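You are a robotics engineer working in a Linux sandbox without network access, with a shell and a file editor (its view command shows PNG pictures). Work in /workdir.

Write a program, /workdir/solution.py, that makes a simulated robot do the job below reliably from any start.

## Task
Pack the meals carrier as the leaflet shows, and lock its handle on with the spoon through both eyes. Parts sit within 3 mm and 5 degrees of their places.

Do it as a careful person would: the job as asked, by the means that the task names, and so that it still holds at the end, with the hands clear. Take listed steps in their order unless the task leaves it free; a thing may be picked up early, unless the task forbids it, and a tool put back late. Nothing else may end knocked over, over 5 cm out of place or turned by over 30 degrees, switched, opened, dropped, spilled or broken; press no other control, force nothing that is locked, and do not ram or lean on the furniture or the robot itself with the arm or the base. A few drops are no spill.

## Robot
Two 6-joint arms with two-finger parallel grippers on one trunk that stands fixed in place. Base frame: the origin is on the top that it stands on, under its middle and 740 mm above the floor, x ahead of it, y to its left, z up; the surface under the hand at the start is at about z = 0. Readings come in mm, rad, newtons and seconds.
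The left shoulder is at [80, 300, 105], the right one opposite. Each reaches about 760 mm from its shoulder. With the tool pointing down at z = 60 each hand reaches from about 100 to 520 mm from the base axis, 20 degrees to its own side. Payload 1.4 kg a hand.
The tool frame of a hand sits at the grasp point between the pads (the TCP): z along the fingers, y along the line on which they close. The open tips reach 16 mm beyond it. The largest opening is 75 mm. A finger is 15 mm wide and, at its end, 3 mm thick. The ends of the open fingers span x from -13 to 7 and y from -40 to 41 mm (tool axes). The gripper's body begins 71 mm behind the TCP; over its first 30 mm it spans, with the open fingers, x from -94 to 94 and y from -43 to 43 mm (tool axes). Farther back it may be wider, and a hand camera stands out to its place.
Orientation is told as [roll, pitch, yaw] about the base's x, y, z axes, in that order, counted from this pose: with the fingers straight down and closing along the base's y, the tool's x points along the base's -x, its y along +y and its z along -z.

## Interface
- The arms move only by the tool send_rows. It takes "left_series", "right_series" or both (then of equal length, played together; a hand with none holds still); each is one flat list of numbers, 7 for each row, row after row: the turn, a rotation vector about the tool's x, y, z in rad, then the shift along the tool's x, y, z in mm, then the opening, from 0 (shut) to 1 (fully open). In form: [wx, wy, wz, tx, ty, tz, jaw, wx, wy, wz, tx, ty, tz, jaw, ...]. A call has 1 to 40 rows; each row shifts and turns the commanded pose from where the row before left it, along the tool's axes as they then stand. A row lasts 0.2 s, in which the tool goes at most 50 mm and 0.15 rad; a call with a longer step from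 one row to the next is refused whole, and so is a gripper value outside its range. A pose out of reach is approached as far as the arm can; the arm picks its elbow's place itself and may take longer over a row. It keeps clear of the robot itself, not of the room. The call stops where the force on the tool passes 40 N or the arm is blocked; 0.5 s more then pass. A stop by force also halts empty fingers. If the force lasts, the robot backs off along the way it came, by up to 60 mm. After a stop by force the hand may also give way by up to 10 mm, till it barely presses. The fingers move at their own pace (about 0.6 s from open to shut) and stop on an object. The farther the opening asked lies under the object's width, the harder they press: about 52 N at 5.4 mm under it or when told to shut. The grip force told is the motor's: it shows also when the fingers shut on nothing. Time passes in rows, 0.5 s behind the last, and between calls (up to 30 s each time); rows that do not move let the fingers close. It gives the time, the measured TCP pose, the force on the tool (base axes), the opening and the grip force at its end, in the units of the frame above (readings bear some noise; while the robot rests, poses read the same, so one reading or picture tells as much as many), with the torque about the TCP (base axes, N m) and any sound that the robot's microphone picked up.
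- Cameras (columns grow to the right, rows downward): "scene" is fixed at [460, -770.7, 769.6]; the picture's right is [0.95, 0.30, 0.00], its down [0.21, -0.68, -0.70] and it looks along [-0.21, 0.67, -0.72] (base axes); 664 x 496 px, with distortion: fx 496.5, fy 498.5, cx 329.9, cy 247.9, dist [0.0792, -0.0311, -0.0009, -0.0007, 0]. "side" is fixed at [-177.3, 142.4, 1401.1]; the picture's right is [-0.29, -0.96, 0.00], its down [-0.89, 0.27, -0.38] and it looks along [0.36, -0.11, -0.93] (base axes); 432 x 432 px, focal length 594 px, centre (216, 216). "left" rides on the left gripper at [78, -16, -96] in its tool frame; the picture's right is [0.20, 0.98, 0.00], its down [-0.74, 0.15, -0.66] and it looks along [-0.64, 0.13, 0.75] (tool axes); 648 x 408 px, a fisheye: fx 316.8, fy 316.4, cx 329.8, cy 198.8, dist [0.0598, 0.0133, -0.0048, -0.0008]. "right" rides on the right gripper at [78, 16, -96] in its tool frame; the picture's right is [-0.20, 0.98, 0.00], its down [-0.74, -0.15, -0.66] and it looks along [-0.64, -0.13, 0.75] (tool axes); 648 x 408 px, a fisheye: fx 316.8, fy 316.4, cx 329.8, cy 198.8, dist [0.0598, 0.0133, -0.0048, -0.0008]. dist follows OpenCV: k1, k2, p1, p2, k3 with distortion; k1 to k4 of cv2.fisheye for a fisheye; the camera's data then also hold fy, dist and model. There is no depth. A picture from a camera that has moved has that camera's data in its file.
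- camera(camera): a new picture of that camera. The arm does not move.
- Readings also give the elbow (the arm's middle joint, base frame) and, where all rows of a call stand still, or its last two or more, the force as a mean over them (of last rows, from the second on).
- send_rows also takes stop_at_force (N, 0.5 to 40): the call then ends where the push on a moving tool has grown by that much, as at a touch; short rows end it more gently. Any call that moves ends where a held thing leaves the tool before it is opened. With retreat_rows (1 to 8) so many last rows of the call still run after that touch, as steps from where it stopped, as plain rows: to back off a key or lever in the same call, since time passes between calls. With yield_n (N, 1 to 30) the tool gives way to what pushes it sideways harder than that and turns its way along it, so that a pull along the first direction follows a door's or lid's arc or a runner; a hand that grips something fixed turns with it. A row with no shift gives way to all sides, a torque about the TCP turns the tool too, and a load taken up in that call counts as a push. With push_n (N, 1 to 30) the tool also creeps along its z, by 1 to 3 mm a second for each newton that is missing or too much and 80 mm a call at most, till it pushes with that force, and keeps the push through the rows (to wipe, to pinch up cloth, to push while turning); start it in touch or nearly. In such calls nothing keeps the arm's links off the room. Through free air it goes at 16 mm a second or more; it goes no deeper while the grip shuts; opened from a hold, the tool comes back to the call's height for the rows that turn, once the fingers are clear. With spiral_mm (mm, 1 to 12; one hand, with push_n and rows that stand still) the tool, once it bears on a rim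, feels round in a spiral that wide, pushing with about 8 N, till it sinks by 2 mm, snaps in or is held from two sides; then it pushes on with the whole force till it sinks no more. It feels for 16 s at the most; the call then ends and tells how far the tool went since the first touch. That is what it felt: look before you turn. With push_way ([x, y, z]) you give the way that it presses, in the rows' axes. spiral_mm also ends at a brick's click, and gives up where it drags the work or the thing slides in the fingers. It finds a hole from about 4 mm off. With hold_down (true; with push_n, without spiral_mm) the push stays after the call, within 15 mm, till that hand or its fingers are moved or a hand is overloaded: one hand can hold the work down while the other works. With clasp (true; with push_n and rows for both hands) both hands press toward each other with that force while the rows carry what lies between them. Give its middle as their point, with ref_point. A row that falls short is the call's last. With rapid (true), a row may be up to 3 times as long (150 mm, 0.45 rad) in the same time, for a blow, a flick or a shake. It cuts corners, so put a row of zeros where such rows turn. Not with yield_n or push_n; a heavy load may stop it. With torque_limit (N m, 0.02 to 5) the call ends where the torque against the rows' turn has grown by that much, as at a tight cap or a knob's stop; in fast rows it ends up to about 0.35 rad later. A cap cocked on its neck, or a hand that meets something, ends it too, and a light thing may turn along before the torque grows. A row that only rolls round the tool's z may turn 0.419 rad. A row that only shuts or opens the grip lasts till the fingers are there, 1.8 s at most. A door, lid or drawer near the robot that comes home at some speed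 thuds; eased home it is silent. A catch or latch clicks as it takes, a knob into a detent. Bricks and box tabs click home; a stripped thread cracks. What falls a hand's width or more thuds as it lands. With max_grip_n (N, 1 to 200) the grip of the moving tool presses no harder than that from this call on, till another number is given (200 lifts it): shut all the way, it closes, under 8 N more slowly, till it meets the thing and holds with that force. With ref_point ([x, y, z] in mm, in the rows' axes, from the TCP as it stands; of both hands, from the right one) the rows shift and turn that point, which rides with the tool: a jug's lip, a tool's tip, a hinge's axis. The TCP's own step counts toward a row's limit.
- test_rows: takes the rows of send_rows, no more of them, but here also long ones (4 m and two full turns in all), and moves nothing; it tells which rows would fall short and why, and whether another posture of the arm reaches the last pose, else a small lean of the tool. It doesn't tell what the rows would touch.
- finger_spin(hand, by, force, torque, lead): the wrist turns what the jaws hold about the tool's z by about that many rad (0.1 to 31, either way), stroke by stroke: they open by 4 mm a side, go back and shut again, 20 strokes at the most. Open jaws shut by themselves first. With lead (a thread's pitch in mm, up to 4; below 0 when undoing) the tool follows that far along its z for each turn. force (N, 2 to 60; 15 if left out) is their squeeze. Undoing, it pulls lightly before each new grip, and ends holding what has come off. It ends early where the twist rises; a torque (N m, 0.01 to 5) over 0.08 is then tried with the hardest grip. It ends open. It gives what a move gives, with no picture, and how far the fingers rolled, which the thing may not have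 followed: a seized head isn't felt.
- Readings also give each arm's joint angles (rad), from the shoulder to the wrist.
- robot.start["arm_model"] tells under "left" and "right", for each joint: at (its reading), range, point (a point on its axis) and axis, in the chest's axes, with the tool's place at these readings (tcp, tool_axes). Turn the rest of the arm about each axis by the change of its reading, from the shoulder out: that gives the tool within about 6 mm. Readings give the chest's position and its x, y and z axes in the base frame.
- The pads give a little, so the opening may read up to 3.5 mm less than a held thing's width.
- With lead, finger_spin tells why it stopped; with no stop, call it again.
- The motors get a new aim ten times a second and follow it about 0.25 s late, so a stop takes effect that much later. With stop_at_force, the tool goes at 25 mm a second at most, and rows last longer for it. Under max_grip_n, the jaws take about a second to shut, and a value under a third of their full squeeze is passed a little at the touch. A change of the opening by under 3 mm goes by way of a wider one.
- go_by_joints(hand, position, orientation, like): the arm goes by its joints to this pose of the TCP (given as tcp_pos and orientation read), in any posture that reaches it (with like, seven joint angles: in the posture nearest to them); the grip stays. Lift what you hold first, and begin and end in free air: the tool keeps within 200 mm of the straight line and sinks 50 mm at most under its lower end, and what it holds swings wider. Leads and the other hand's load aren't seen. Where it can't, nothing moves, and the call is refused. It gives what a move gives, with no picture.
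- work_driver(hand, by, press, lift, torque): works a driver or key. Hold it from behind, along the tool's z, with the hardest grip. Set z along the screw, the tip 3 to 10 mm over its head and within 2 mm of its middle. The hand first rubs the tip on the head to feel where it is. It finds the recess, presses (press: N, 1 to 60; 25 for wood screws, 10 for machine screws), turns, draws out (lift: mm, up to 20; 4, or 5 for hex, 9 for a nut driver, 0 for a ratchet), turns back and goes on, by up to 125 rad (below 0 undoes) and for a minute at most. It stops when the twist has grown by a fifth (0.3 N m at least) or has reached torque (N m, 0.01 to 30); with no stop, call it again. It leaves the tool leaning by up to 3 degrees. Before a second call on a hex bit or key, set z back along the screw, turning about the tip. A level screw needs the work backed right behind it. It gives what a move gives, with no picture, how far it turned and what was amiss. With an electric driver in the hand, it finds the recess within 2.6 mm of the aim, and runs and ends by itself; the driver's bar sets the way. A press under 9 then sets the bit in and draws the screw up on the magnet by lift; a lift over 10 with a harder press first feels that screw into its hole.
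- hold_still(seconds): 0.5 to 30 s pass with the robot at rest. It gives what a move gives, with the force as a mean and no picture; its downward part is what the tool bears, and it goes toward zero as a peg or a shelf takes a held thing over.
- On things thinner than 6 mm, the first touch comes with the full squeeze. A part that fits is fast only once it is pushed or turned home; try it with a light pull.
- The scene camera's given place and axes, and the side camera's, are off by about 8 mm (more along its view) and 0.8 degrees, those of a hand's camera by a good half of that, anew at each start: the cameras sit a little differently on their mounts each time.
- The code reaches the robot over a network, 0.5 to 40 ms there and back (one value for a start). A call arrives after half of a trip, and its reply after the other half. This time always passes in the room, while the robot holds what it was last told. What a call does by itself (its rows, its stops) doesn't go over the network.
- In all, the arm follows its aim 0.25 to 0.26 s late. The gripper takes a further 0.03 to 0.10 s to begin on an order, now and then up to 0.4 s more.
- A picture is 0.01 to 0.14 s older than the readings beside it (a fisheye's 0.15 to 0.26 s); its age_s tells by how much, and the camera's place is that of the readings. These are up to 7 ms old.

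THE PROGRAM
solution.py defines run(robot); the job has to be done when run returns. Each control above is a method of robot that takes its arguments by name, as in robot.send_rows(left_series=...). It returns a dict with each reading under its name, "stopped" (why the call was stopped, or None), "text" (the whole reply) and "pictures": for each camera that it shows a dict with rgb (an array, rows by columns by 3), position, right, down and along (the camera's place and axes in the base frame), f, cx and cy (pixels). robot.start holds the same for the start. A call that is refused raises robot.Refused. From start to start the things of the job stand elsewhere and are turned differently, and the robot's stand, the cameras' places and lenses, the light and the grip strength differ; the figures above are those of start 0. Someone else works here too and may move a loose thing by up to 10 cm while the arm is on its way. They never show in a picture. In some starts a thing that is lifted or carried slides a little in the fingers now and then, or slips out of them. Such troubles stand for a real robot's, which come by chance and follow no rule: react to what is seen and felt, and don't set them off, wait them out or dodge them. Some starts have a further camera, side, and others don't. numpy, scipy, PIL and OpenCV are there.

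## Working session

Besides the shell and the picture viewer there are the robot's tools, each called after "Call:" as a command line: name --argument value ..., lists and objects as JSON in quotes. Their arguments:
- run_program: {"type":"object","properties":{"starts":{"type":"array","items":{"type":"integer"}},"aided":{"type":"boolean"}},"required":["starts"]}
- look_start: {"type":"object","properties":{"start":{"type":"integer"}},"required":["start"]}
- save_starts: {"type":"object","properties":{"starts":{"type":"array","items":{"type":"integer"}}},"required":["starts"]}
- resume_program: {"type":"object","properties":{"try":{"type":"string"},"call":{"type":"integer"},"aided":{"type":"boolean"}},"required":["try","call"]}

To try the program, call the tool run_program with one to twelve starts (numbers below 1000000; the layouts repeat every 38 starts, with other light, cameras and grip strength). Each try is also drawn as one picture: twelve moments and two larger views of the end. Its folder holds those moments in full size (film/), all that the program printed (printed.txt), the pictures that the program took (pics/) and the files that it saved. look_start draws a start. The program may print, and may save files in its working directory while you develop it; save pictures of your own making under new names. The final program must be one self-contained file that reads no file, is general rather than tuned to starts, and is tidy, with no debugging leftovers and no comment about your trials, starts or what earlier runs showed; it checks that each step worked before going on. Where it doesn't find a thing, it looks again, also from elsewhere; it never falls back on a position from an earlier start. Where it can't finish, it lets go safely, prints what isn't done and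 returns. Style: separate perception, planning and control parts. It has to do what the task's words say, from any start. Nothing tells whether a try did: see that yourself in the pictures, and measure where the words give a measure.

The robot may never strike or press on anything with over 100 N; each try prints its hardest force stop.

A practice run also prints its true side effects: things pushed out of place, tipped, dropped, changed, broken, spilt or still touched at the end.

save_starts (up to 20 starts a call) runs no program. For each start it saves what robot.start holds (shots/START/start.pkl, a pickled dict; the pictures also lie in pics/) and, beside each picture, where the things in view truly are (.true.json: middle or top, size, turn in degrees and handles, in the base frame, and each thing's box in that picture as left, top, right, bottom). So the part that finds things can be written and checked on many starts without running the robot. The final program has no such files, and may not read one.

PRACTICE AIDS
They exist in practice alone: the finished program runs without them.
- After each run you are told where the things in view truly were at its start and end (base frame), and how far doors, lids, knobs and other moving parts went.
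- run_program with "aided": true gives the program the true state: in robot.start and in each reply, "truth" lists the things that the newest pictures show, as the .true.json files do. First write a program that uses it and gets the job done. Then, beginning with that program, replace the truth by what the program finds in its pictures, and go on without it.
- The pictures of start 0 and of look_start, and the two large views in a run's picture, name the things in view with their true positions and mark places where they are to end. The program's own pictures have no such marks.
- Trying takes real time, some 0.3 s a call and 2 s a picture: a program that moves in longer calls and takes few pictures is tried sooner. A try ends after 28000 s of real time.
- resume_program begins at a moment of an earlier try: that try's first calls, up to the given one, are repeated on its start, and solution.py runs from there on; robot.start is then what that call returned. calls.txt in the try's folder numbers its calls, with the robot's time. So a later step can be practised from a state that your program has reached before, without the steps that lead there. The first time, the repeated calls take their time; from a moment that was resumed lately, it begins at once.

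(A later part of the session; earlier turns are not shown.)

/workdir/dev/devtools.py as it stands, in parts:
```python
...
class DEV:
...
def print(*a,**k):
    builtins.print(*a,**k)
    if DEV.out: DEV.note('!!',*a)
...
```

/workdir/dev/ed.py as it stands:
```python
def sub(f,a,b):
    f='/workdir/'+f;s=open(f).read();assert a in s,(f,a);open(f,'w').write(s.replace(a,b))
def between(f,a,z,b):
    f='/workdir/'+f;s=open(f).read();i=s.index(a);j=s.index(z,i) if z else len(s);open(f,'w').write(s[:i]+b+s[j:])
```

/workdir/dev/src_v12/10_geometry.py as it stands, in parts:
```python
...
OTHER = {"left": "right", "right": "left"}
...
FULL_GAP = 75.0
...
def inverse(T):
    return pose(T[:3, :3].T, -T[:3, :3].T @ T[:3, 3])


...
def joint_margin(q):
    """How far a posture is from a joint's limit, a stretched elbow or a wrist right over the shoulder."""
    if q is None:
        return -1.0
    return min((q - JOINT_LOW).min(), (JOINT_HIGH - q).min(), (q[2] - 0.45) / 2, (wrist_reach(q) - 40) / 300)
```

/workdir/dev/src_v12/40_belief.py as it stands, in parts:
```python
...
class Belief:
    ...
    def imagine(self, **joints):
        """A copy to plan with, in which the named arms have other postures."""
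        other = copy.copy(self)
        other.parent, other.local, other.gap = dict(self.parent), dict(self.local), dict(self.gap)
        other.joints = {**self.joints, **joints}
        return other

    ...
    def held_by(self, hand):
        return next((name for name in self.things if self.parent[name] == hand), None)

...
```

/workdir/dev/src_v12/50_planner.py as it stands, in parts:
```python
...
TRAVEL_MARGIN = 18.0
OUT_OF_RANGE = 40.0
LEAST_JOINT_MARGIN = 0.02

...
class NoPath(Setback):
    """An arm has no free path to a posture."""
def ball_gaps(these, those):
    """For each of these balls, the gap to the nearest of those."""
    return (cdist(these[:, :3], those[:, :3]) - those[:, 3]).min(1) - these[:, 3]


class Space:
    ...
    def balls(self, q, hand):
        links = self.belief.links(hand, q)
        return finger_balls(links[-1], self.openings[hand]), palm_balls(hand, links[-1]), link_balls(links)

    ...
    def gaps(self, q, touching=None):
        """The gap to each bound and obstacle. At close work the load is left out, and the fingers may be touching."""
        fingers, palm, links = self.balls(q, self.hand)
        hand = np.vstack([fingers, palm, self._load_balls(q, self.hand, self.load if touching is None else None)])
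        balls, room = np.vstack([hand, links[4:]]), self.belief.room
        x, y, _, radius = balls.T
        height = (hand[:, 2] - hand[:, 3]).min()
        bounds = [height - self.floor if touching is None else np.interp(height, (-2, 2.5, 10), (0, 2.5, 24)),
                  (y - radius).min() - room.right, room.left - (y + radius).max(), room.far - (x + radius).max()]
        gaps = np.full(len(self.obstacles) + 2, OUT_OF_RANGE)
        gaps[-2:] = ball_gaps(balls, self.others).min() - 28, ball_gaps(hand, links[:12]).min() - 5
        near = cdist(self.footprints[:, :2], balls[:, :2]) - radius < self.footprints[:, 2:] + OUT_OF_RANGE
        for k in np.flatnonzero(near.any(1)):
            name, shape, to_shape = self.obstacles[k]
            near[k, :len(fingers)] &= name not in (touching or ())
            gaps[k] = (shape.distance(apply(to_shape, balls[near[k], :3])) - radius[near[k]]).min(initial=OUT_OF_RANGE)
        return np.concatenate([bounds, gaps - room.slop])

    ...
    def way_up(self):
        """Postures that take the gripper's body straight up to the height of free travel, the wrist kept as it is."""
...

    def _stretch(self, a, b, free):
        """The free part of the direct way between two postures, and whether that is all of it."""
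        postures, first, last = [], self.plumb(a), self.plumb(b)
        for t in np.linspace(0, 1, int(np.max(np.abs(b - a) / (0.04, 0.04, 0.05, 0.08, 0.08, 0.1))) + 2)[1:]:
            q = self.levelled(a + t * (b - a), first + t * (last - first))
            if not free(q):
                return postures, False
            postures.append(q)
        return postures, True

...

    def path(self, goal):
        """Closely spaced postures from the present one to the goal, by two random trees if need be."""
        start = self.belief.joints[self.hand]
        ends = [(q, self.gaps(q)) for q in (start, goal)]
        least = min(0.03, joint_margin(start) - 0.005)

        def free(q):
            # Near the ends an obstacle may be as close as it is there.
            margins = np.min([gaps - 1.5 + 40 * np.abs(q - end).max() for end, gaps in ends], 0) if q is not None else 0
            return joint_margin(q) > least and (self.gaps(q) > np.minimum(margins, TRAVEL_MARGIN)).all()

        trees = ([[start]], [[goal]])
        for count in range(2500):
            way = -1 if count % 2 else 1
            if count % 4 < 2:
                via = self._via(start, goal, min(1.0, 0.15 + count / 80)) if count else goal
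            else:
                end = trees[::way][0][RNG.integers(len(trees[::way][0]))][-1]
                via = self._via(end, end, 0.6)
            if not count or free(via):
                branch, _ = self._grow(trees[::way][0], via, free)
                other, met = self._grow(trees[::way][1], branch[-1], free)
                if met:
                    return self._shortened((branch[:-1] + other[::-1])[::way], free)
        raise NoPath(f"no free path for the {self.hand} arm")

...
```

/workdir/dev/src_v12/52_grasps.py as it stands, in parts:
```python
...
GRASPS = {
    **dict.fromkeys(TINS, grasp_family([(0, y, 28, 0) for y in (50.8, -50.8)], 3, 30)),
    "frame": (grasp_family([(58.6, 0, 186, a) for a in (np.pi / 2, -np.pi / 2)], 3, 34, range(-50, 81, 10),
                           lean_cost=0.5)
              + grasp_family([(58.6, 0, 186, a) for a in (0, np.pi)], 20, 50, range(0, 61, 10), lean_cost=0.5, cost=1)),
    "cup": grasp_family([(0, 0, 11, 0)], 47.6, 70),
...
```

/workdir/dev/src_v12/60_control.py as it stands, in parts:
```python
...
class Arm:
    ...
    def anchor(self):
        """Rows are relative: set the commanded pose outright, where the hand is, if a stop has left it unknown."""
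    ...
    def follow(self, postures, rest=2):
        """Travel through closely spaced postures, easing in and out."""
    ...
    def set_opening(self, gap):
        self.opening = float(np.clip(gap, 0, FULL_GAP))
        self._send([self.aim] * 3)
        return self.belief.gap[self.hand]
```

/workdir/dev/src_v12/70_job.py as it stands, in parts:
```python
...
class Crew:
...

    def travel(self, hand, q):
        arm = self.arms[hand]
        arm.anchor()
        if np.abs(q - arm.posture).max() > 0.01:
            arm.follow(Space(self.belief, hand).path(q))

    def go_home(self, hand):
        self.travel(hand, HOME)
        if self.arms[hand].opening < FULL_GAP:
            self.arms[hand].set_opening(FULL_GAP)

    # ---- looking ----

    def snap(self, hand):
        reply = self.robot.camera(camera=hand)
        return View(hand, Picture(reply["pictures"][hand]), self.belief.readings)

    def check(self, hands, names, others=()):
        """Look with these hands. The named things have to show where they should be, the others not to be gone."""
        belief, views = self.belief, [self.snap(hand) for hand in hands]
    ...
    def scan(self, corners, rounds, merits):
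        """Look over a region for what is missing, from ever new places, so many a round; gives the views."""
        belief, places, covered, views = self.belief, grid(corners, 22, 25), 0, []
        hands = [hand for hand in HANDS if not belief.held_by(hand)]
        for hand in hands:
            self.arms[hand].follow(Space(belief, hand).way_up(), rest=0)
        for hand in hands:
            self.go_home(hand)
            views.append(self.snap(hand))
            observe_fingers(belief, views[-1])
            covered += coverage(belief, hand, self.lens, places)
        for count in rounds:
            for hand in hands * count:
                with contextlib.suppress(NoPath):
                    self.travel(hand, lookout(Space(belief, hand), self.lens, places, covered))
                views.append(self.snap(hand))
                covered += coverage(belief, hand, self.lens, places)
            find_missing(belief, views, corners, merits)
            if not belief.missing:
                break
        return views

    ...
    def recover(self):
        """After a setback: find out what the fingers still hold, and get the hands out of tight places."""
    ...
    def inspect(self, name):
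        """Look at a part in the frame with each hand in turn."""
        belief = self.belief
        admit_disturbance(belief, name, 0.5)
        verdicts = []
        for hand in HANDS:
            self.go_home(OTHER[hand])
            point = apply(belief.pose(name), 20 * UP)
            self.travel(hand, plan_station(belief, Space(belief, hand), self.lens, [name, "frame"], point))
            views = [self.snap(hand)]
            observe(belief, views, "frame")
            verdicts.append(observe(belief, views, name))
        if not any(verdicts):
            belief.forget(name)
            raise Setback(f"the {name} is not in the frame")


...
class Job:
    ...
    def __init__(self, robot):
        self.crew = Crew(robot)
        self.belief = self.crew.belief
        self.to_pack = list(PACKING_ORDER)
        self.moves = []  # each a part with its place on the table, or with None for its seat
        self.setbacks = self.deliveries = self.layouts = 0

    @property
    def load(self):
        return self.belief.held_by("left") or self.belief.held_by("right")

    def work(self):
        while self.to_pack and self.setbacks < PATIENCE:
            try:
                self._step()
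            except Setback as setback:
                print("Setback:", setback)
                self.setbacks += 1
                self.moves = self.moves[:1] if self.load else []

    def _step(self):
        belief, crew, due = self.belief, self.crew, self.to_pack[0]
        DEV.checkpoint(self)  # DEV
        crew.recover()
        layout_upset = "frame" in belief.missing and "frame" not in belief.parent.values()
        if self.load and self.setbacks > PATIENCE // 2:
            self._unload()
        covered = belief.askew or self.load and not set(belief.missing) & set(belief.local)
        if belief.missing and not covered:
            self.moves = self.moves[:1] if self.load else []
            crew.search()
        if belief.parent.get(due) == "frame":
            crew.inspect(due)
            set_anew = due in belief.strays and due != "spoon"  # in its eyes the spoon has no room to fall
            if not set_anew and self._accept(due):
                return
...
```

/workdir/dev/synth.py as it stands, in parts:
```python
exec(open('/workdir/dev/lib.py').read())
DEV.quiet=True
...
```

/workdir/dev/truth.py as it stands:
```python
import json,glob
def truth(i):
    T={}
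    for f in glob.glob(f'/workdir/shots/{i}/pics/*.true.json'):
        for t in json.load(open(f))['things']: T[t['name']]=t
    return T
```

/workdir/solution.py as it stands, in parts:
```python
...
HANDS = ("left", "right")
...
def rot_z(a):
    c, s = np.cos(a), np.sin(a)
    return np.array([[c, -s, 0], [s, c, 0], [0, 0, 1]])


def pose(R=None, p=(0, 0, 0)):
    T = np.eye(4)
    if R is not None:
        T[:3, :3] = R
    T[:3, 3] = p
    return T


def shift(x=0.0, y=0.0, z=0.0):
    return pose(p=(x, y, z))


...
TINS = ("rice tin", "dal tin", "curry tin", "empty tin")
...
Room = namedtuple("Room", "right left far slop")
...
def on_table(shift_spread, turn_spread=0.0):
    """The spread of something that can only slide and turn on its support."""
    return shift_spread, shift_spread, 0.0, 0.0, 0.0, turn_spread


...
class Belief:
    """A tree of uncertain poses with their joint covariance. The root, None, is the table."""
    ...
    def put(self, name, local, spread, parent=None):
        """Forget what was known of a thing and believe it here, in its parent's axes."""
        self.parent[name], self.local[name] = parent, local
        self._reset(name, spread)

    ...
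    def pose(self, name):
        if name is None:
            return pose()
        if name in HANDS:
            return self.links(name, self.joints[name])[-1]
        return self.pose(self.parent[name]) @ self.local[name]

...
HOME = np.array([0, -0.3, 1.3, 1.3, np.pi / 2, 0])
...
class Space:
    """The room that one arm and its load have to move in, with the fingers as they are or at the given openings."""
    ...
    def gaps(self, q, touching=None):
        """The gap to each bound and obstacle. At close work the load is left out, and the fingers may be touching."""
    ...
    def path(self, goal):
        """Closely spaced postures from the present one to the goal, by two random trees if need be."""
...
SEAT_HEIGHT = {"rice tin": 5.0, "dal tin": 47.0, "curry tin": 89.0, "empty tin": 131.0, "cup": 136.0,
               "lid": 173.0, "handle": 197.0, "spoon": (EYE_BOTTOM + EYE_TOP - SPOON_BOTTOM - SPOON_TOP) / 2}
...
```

```bash
cd /workdir && cmp solution.py dev/final_v12.py && echo same; export OMP_NUM_THREADS=1 OPENBLAS_NUM_THREADS=1; cat > dev/t.py <<'E'
exec(open('/workdir/dev/lib.py').read())
DEV.quiet=True
J={'left':np.array([-0.105,0.272,1.737,1.274,0.702,1.943]),'right':np.array([1.381,0.579,0.745,1.311,1.873,0.541])}
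b=Belief({'left':(J['left'],75.),'right':(J['right'],20.)})
P={'frame':(301,81,63),'cup':(505,-379,0),'lid':(366,224,0),'handle':(428,-43,153),'spoon':(423,-408,-101),'rest':(423,-406,-101),'leaflet':(652,-89,-92)}
for n,(x,y,a) in P.items(): b.put(n,pose(rot_z(np.radians(a)),(x,y,0)),on_table(1))
for n in TINS: b.put(n,shift(z=SEAT_HEIGHT[n]),on_table(1),'frame')
ys=np.array([-141,18,-302,197,-529,-379,224,-43,-408])
b.room=Room(ys.mean()-615,ys.mean()+540,740,0);print(b.room)
for h in HANDS:
    s=Space(b,h);print(h,dict(zip(['h','r','l','far']+[o[0] for o in s.obstacles]+['other','self'],s.gaps(J[h]).round())));print('  at home',s.gaps(HOME).round())
    t=time.time()
    try: print(len(s.path(HOME)))
    except NoPath as e: print(e)
    print(time.time()-t)
E
python dev/t.py
```

```text
same
Room(right=np.float64(-766.4444444444445), left=np.float64(388.55555555555554), far=740, slop=0)
left {'h': np.float64(57.0), 'r': np.float64(920.0), 'l': np.float64(9.0), 'far': np.float64(239.0), 'frame': np.float64(40.0), 'rice tin': np.float64(40.0), 'dal tin': np.float64(40.0), 'curry tin': np.float64(40.0), 'empty tin': np.float64(40.0), 'cup': np.float64(40.0), 'lid': np.float64(40.0), 'handle': np.float64(40.0), 'spoon': np.float64(40.0), 'rest': np.float64(40.0), 'leaflet': np.float64(40.0), 'mast': np.float64(40.0), 'foot': np.float64(40.0), 'other': np.float64(24.0), 'self': np.float64(110.0)}
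  at home [ 280. 1004.   26.  387.   40.   40.   40.   40.   40.   40.   40.   40.   40.   40.   40.   40.   40.   40.   27.  102.]
no free path for the left arm
1.148381233215332
right {'h': np.float64(146.0), 'r': np.float64(529.0), 'l': np.float64(167.0), 'far': np.float64(506.0), 'frame': np.float64(40.0), 'rice tin': np.float64(40.0), 'dal tin': np.float64(40.0), 'curry tin': np.float64(40.0), 'empty tin': np.float64(40.0), 'cup': np.float64(40.0), 'lid': np.float64(40.0), 'handle': np.float64(40.0), 'spoon': np.float64(40.0), 'rest': np.float64(40.0), 'leaflet': np.float64(40.0), 'mast': np.float64(40.0), 'foot': np.float64(40.0), 'other': np.float64(24.0), 'self': np.float64(114.0)}
  at home [279. 418. 641. 388.  40.  40.  40.  40.  40.  40.  40.  40.  40.  40.  40.  40.  40.  40. 442. 102.]
35
0.02970600128173828
```

```bash
cd /workdir && export OMP_NUM_THREADS=1 OPENBLAS_NUM_THREADS=1; cat dev/ed.py; python - <<'E'
exec(open('dev/ed.py').read())
import inspect
print(inspect.signature(sub))
E
cat dev/drop.py; cat dev/devtools.py | head -120
```

```text
def sub(f,a,b):
    f='/workdir/'+f;s=open(f).read();assert a in s,(f,a);open(f,'w').write(s.replace(a,b))
def between(f,a,z,b):
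    f='/workdir/'+f;s=open(f).read();i=s.index(a);j=s.index(z,i) if z else len(s);open(f,'w').write(s[:i]+b+s[j:])
(f, a, b)
# practice only: open the fingers in mid-carry, to exercise the recovery
_send=Arm._send;_run2=run;DROP=[];DR=None
def send(s,aims):
    n=s.belief.held_by(s.hand)
    if n in DROP and len(aims)>=9:
        DROP.remove(n);k=int(DR.integers(2,len(aims)-4))
        def rows():
            for i,a in enumerate(aims[:k+3]):
                if i==k: s.opening=min(75.,s.belief.gap[s.hand]+14)
                yield a
        _send(s,rows());print('DROP',n,'t=%d'%DEV.t,'row %d/%d'%(k,len(aims)),s.belief.pose(n)[:3,3].round());s._start_over();raise Setback('dropped')
    _send(s,aims)
Arm._send=send
_found=DEV.found
def found(c):
    _found(c);b=c.belief
    DEV.note('TRUE',[(t['name'][-9:],t['centre'],t['tilt']) for t in DEV.truth.values() if t.get('tilt',0)>4 and t['name'] in TRUE.values()],'ASKEW',[(n,ps(b.pose(n)),int(np.degrees(tilt_of(b.pose(n))))) for n in b.askew])
DEV.found=found
def run(robot):
    global DR
    DR=np.random.default_rng(int(robot.start['pictures']['left']['rgb'].sum()))
    DROP.extend(SETS[DR.integers(len(SETS))]);_run2(robot)
SETS=[('cup','handle','spoon'),('lid','handle','spoon'),('empty tin','cup','lid','handle'),('frame','handle','spoon')]
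import pickle,time
np.set_printoptions(precision=2,suppress=True,linewidth=170)
TRUE={'frame':'carrier frame','rice tin':'boiled rice tin','dal tin':'dal tin','curry tin':'chicken curry tin','empty tin':'empty tin','cup':'pickle cup','lid':'carrier lid','handle':'carrier handle','spoon':'locking spoon','rest':'spoon rest','leaflet':'leaflet'}
def true_pose(t): return pose(rot_z(np.radians(t['yaw'])),(*t['centre'][:2],0))
def true_belief(T):
    b=Belief({h:(HOME,75.) for h in HANDS})
    for n,k in TRUE.items():
        if k in T: b.put(n,true_pose(T[k]),on_table(1))
    if T: b.open_room()
    return b
import os,traceback,sys,builtins
def ps(T): return '[%.1f %.1f %.1f | %.1f %.1f y%.1f]'%(*T[:3,3],*np.degrees(T[:2,2]),np.degrees(yaw_of(T)))
class DEV:
    truth={};n=0;t=0;log=[];quiet=False;save=False;calls=0;out=None;steps=[];fits=[];sites=[];gates=[];ck=0;moved={};keys=set()
    def note(*a):
        if DEV.out: builtins.print('%4.0f'%DEV.t,*a,file=DEV.out,flush=True)
        elif not DEV.quiet: builtins.print(*a)
    def site(tot,m,c): DEV.sites.append((tot,'tot %.1f %s %s'%(tot,' '.join('%s(%d,%d,%d)'%(n[:5],*T[:2,3],np.degrees(yaw_of(T))) for n,T in m),np.round(c,1))))
    def reply(arm,r):
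        DEV.t=r['t'];DEV.log.append((r['t'],arm.hand,arm.aim.copy(),arm.belief.joints[arm.hand].copy(),r[arm.hand+'_force'],r[arm.hand+'_finger_gap'],arm.belief.held_by(arm.hand)))
        ex={k:v for k,v in r.items() if k not in DEV.keys and 'mean' not in k and 'allow a turn' not in k and 'so far' not in k}
        if ex or r['stopped']: print('REPLY t=%.1f'%r['t'],r['stopped'],ex)
    gl=[];lk=''
    def looks(n,t,f): DEV.lk=' t%.2f'%np.mean(t or [0])+(' f%.2f/%d'%(np.median(f),len(f)) if f else '')
    def guess(n,s,g,m):
        DEV.note('  guess',n,'s%.2f (%d,%d) m%.2f%s'%(s,*g[:2,3],m,DEV.lk));DEV.lk=''
    def found(c):
        b=c.belief;DEV.note('FOUND',' '.join('%s(%d,%d,%d)'%(n[:5],*b.pose(n)[:2,3],np.degrees(yaw_of(b.pose(n))))+('~%.0f'%np.hypot(*(b.pose(n)[:2,3]-DEV.truth[TRUE[n]]['centre'][:2])) if TRUE[n] in DEV.truth else '') for n in b.things),'missing',b.missing)
    def step(arm,miss,way,turn,step,steer,count):
        DEV.steps.append((DEV.t,arm.hand,arm.belief.held_by(arm.hand),miss,way,turn.copy(),step,steer,count,arm.trim.copy(),arm.posture))
        DEV.note('      step',arm.hand[0],int(step),'S' if steer else 'P',way.round(1),'miss',miss.round(1),'turn %.0f'%(1e3*np.linalg.norm(turn)),'trim',arm.trim[:3].round(1))
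    def gate(miss,a): DEV.gates.append((miss,a));DEV.note('  gate',miss.round(1),'%.0f'%(a*1e3))
    def errand(n,p):
        if DEV.sites: DEV.note('layout',min(DEV.sites)[1]);DEV.sites=[]
        DEV.note('ERRAND',n,'seat' if p is None else ps(p))
    def fit(b,v,n,f,dist):
        if DEV.quiet: return
        k=getattr(v.picture,'k',-1)
        if not f.count: DEV.note('   #%d %s %s nofit'%(k,v.hand[0],n));return
        d=log_pose(inverse(f.expected)@f.pose);T=b.pose(v.hand+' camera')@f.pose
        rel=ps(inverse(b.pose('frame'))@T) if n!='frame' and 'frame' in b.parent and np.linalg.norm((T-b.pose('frame'))[:2,3])<(200 if n=='spoon' else 105) else 'W'+ps(T)
        DEV.note('   #%d %s %-9s n%d sup %.2f z%.1f d %.1f/%.1f'%(k,v.hand[0],n,f.count,f.support,f.surprise,np.linalg.norm(d[:3]),np.degrees(np.linalg.norm(d[3:]))),rel,'DIST%.1f'%dist if dist else '')
        DEV.fits.append((k,v.hand,n,b.parent[n],f.count,f.support,f.surprise,d,dist))
        if DEV.save:
            if not hasattr(v.picture,'im'): v.picture.im=cv2.resize(v.picture.rgb,None,fx=2,fy=2,interpolation=cv2.INTER_CUBIC)
            for p,h in zip(v.picture.project(apply(f.pose,f.dbg[0])),f.dbg[-1]): cv2.circle(v.picture.im,tuple(np.rint(p*2+.5).astype(int).tolist()),1,(255,255,0) if h>.5 else (255,0,255),-1)
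            cv2.imwrite('v%03d.jpg'%k,v.picture.im[...,::-1],[1,80])
    def seated(p,n):
        t,f=DEV.truth.get(TRUE[n]),DEV.truth.get(TRUE['frame'])
        DEV.note('SEATED',n,'%.2f'%seat_error(p.belief,n),ps(p.belief.local[n]),*(('true',apply(inverse(true_pose(f)),t['centre']).round(1),t.get('tilt'),f['centre'],f['yaw']) if t else ()))
    def checkpoint(j):
        DEV.note('== ck%d call %d'%(DEV.ck,DEV.calls))
        B=dict(j.belief.__dict__,room=tuple(j.belief.room))
        pickle.dump((B,{h:{k:v for k,v in a.__dict__.items() if k not in('robot','belief')} for h,a in j.crew.arms.items()},{k:v for k,v in j.__dict__.items() if k not in('crew','belief')},DEV.calls,DEV.n,DEV.ck,DEV.truth,DEV.keys,RNG.bit_generator.state),open('ck%d.pkl'%DEV.ck,'wb'));DEV.ck+=1
class Spy:
    def __init__(s,r): s.r=r;s.start=r.start;s.Refused=r.Refused
    def __getattr__(s,k):
        def f(**a):
            DEV.calls+=1;o=getattr(s.r,k)(**a)
            for t in o.get('truth') or []: DEV.truth[t['name']]=t
            if k=='camera': DEV.pic=o['pictures'][a['camera']]
            return o
        return f
_snap=Crew.snap
def snap(s,h):
    v=_snap(s,h);v.picture.k=DEV.n
    pickle.dump(dict(hand=h,pic={k:x for k,x in DEV.pic.items() if k!='rgb'},png=cv2.imencode('.jpg',DEV.pic['rgb'],[1,97])[1],readings=v.readings,belief=dict(s.belief.__dict__,room=tuple(s.belief.room),covariance=s.belief.covariance.astype(np.float32)),truth=DEV.truth,t=DEV.t,call=DEV.calls),open('s%03d.pkl'%DEV.n,'wb'));DEV.n+=1
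    return v
Crew.snap=snap
def restore(robot,path):
    B,A,J,DEV.calls,DEV.n,DEV.ck,DEV.truth,DEV.keys,RNG.bit_generator.state=pickle.load(open(path,'rb'))
    robot.start=pickle.load(open('/workdir/shots/0/start.pkl','rb'));j=Job(robot);j.belief.__dict__.update(B,room=Room(*B['room']));j.__dict__.update(J)
    for h in HANDS: j.crew.arms[h].__dict__.update(A[h])
    return j
_run=run
def print(*a,**k):
    builtins.print(*a,**k)
    if DEV.out: DEV.note('!!',*a)
def run(robot):
    DEV.keys=set(robot.start)|{'stopped','text','truth','pictures'};DEV.out=open('trace.txt','w');DEV.save=True
    for t in robot.start.get('truth') or []: DEV.truth[t['name']]=t
    t0=time.time()
    try: _run(Spy(robot))
    except Exception: print('EXC',[(f.name,f.lineno) for f in traceback.extract_tb(sys.exc_info()[2])],repr(sys.exc_info()[1]));DEV.note(traceback.format_exc())
    pickle.dump((DEV.log,DEV.steps,DEV.fits,DEV.gates),open('log.pkl','wb'));print('END t=%.0f real %.0f cpu %.0f pics %d calls %d'%(DEV.t,time.time()-t0,time.process_time(),DEV.n,DEV.calls))
```

```bash
cd /workdir && export OMP_NUM_THREADS=1 OPENBLAS_NUM_THREADS=1; cat > dev/t2.py <<'E'
exec(open('/workdir/dev/lib.py').read())
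DEV.quiet=True
out=[]
for f in sorted(glob.glob('/workdir/runs/02[3-9]_*/log.pkl')):
    log=pickle.load(open(f,'rb'))[0];J={h:HOME for h in HANDS};b=Belief({h:(HOME,75.) for h in HANDS});b.room=Room(-900,900,900,0);s=Space(b,'left');m=(1e9,)
    B={h:np.vstack(s.balls(J[h],h)) for h in HANDS}
    for t,h,aim,q,F,g,n in log:
        if np.abs(q-J[h]).max()<0.03: continue
        J[h]=q;B[h]=np.vstack(s.balls(q,h));d=ball_gaps(B['left'],B['right']).min()
        m=min(m,(round(d),int(t),h,bool(np.abs(q-HOME).max()<0.05)))
    out.append((m,f.split('/')[-2]))
print(len(out));[print(o) for o in sorted(out)[:8]]
E
python dev/t2.py; df -h /workdir | tail -1; du -sh runs
```

```text
84
((6, 1017, 'left', True), '026_start107')
((12, 274, 'left', False), '024_start145')
((12, 975, 'right', False), '023_start133')
((13, 159, 'left', False), '023_start137')
((13, 635, 'left', False), '023_start148')
((15, 209, 'left', False), '024_start107')
((17, 237, 'right', False), '023_start138')
((17, 280, 'right', False), '023_start136')
/dev/vda        252G   16G   67G  19% /
14G	runs
```

```bash
cd /workdir && export OMP_NUM_THREADS=1 OPENBLAS_NUM_THREADS=1; diff -rq src dev/src_v12; python - <<'E'
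exec(open('dev/ed.py').read())
P='src/50_planner.py';J='src/70_job.py'
sub(P,'''    def _stretch(self, a, b, free):''','''    def aside(self):
        """A posture out of the other arm's way. With a load the arm only swings toward its own side."""
        q = self.belief.joints[self.hand]
        swung = (np.r_[share * q[0], q[1:]] for share in (0, 0.25, 0.5, 0.75))
        return next((there for there in swung if self.gaps(there).min() > TRAVEL_MARGIN), q) if self.load else HOME

    def _stretch(self, a, b, free):''')
sub(P,'def path(self, goal):','def path(self, goal, margin=TRAVEL_MARGIN):')
sub(P,'''        least = min(0.03, joint_margin(start) - 0.005)
''','''        least = min(0.03, joint_margin(start) - 0.005)
        if ball_gaps(np.vstack(self.balls(goal, self.hand)), self.others).min() < ARMS_APART:
            raise NoPath(f"the other arm is where the {self.hand} arm has to go")
''')
sub(P,'np.minimum(margins, TRAVEL_MARGIN)','np.minimum(margins, margin)')
sub(P,'self.others).min() - 28,','self.others).min() - ARMS_APART,')
sub(P,'OUT_OF_RANGE = 40.0\n','ARMS_APART = 28.0  # what the two arms keep between them, beyond any margin\nOUT_OF_RANGE = 40.0\n')
between(J,'    def travel(self, hand, q):','    # ---- looking','''    def travel(self, hand, q, margin=TRAVEL_MARGIN):
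        arm = self.arms[hand]
        arm.anchor()
        if np.abs(q - arm.posture).max() > 0.01:
            arm.follow(Space(self.belief, hand).path(q, margin))

    def go_home(self, hand):
        """Where the way home is barred, the other arm makes way if it can, and this one may pass things closer."""
        try:
            self.travel(hand, HOME)
        except NoPath:
            with contextlib.suppress(NoPath):
                self.travel(OTHER[hand], Space(self.belief, OTHER[hand]).aside(), TRAVEL_MARGIN / 2)
            self.travel(hand, HOME, TRAVEL_MARGIN / 2)
        if self.arms[hand].opening < FULL_GAP:
            self.arms[hand].set_opening(FULL_GAP)

    def clear_hands(self):
        """Take the free hands up and home; gives these hands."""
        hands = [hand for hand in HANDS if not self.belief.held_by(hand)]
        for hand in hands:
            self.arms[hand].follow(Space(self.belief, hand).way_up(), rest=0)
        for hand in hands:
            self.go_home(hand)
        return hands

''')
sub(J,'''        hands = [hand for hand in HANDS if not belief.held_by(hand)]
        for hand in hands:
            self.arms[hand].follow(Space(belief, hand).way_up(), rest=0)
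        for hand in hands:
            self.go_home(hand)
            views.append''','''        hands = self.clear_hands()
        for hand in hands:
            views.append''')
sub(J,'''        self.setbacks = self.deliveries = self.layouts = 0
''','''        self.setbacks = self.deliveries = self.layouts = 0
        self.penned = False  # whether the last step ended because an arm had no path
''')
sub(J,'''                self.setbacks += 1
''','''                self.setbacks += 1
                self.penned = isinstance(setback, NoPath)
''')
sub(J,'''        crew.recover()
        layout_upset''','''        crew.recover()
        if self.penned:
            self.penned = False
            crew.clear_hands()
        layout_upset''')
sub(J,'''                for hand in HANDS:
                    crew.go_home(hand)
                break''','''                crew.clear_hands()
                break''')
E
diff -r src dev/src_v12 | head -130; sed -i 's/02\[3-9\]/02[7-9]/' dev/t2.py; python dev/t2.py
```

```text
diff -r src/50_planner.py dev/src_v12/50_planner.py
7d6
< ARMS_APART = 28.0  # what the two arms keep between them, beyond any margin
65c64
<         gaps[-2:] = ball_gaps(balls, self.others).min() - ARMS_APART, ball_gaps(hand, links[:12]).min() - 5
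---
>         gaps[-2:] = ball_gaps(balls, self.others).min() - 28, ball_gaps(hand, links[:12]).min() - 5
98,103d96
<     def aside(self):
<         """A posture out of the other arm's way. With a load the arm only swings toward its own side."""
<         q = self.belief.joints[self.hand]
<         swung = (np.r_[share * q[0], q[1:]] for share in (0, 0.25, 0.5, 0.75))
<         return next((there for there in swung if self.gaps(there).min() > TRAVEL_MARGIN), q) if self.load else HOME
< 
123c116
<     def path(self, goal, margin=TRAVEL_MARGIN):
---
>     def path(self, goal):
128,129d120
<         if ball_gaps(np.vstack(self.balls(goal, self.hand)), self.others).min() < ARMS_APART:
<             raise NoPath(f"the other arm is where the {self.hand} arm has to go")
134c125
<             return joint_margin(q) > least and (self.gaps(q) > np.minimum(margins, margin)).all()
---
>             return joint_margin(q) > least and (self.gaps(q) > np.minimum(margins, TRAVEL_MARGIN)).all()
diff -r src/70_job.py dev/src_v12/70_job.py
19c19
<     def travel(self, hand, q, margin=TRAVEL_MARGIN):
---
>     def travel(self, hand, q):
23c23
<             arm.follow(Space(self.belief, hand).path(q, margin))
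---
>             arm.follow(Space(self.belief, hand).path(q))
26,32c26
<         """Where the way home is barred, the other arm makes way if it can, and this one may pass things closer."""
<         try:
<             self.travel(hand, HOME)
<         except NoPath:
<             with contextlib.suppress(NoPath):
<                 self.travel(OTHER[hand], Space(self.belief, OTHER[hand]).aside(), TRAVEL_MARGIN / 2)
<             self.travel(hand, HOME, TRAVEL_MARGIN / 2)
---
>         self.travel(hand, HOME)
36,44d29
<     def clear_hands(self):
<         """Take the free hands up and home; gives these hands."""
<         hands = [hand for hand in HANDS if not self.belief.held_by(hand)]
<         for hand in hands:
<             self.arms[hand].follow(Space(self.belief, hand).way_up(), rest=0)
<         for hand in hands:
<             self.go_home(hand)
<         return hands
< 
83c68,70
<         hands = self.clear_hands()
---
>         hands = [hand for hand in HANDS if not belief.held_by(hand)]
>         for hand in hands:
>             self.arms[hand].follow(Space(belief, hand).way_up(), rest=0)
84a72
>             self.go_home(hand)
334d321
<         self.penned = False  # whether the last step ended because an arm had no path
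347d333
<                 self.penned = isinstance(setback, NoPath)
354,356d339
<         if self.penned:
<             self.penned = False
<             crew.clear_hands()
422c405,406
<                 crew.clear_hands()
---
>                 for hand in HANDS:
>                     crew.go_home(hand)
36
((22, 315, 'right', False), '027_start172')
((23, 325, 'right', False), '028_start172')
((26, 824, 'left', False), '028_start163')
((26, 1113, 'right', False), '028_start174')
((28, 147, 'right', False), '029_start191')
((29, 151, 'left', False), '028_start180')
((30, 723, 'right', False), '029_start194')
((30, 1383, 'left', False), '027_start170')
```

```bash
cd /workdir && export OMP_NUM_THREADS=1 OPENBLAS_NUM_THREADS=1; python - <<'E'
exec(open('dev/ed.py').read())
sub('src/50_planner.py','self.others).min() < ARMS_APART:','self.others).min() < 0.75 * ARMS_APART:')
E
cat >> dev/t.py <<'E'
print('narrow',len(Space(b,'left').path(HOME,9)))
print('after right home',len(Space(b.imagine(right=HOME),'left').path(HOME,9)))
b.put('empty tin',inverse(GRASPS['empty tin'][0].grip),on_table(1),'right')
s=Space(b,'right');q=s.aside();print(q,len(s.path(q,9)),len(Space(b.imagine(right=q),'left').path(HOME,9)))
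E
python dev/t.py | tail -3; awk 'length>120 && !/# DEV$/' src/*.py; cat build.py; cat dev/tr
```

```text
narrow 32
after right home 20
[0.   0.58 0.74 1.31 1.87 0.54] 55 20
import glob,sys,re
mode=sys.argv[1] if len(sys.argv)>1 else 'dev'
src=''.join(open(f).read().rstrip('\n')+'\n\n\n' for f in sorted(glob.glob('/workdir/src/*.py'))).rstrip('\n')+'\n'
if mode=='final':
    src=''.join(l for l in src.splitlines(True) if not l.rstrip().endswith('# DEV'))
else:
    src+='\n\n'+open('/workdir/dev/devtools.py').read()
    for f in sys.argv[2:]: src+='\n\n'+open(f).read()
open('/workdir/solution.py','w').write(src)
print(mode,len(src.splitlines()),'lines')
#!/bin/bash
# tr run start from to [level 0: events, 1: +fits, 2: +steps]
f=/workdir/runs/$(printf %03d $1)_start$2/trace.txt
case ${5:-0} in 0) p='step \|   #\|guess';; 1) p='step \|guess';; *) p='^$';; esac
awk -v a=${3:-0} -v b=${4:-99999} '$1>=a && $1<=b' $f | grep -v "None {'stops so" | grep -v "$p" | sed 's/ trim .*//; s/  */ /g' | cut -c1-${W:-120}
```

```bash
cd /workdir && cp -r src dev/src_v13 && python build.py dev
```

```text
dev 2741 lines
```

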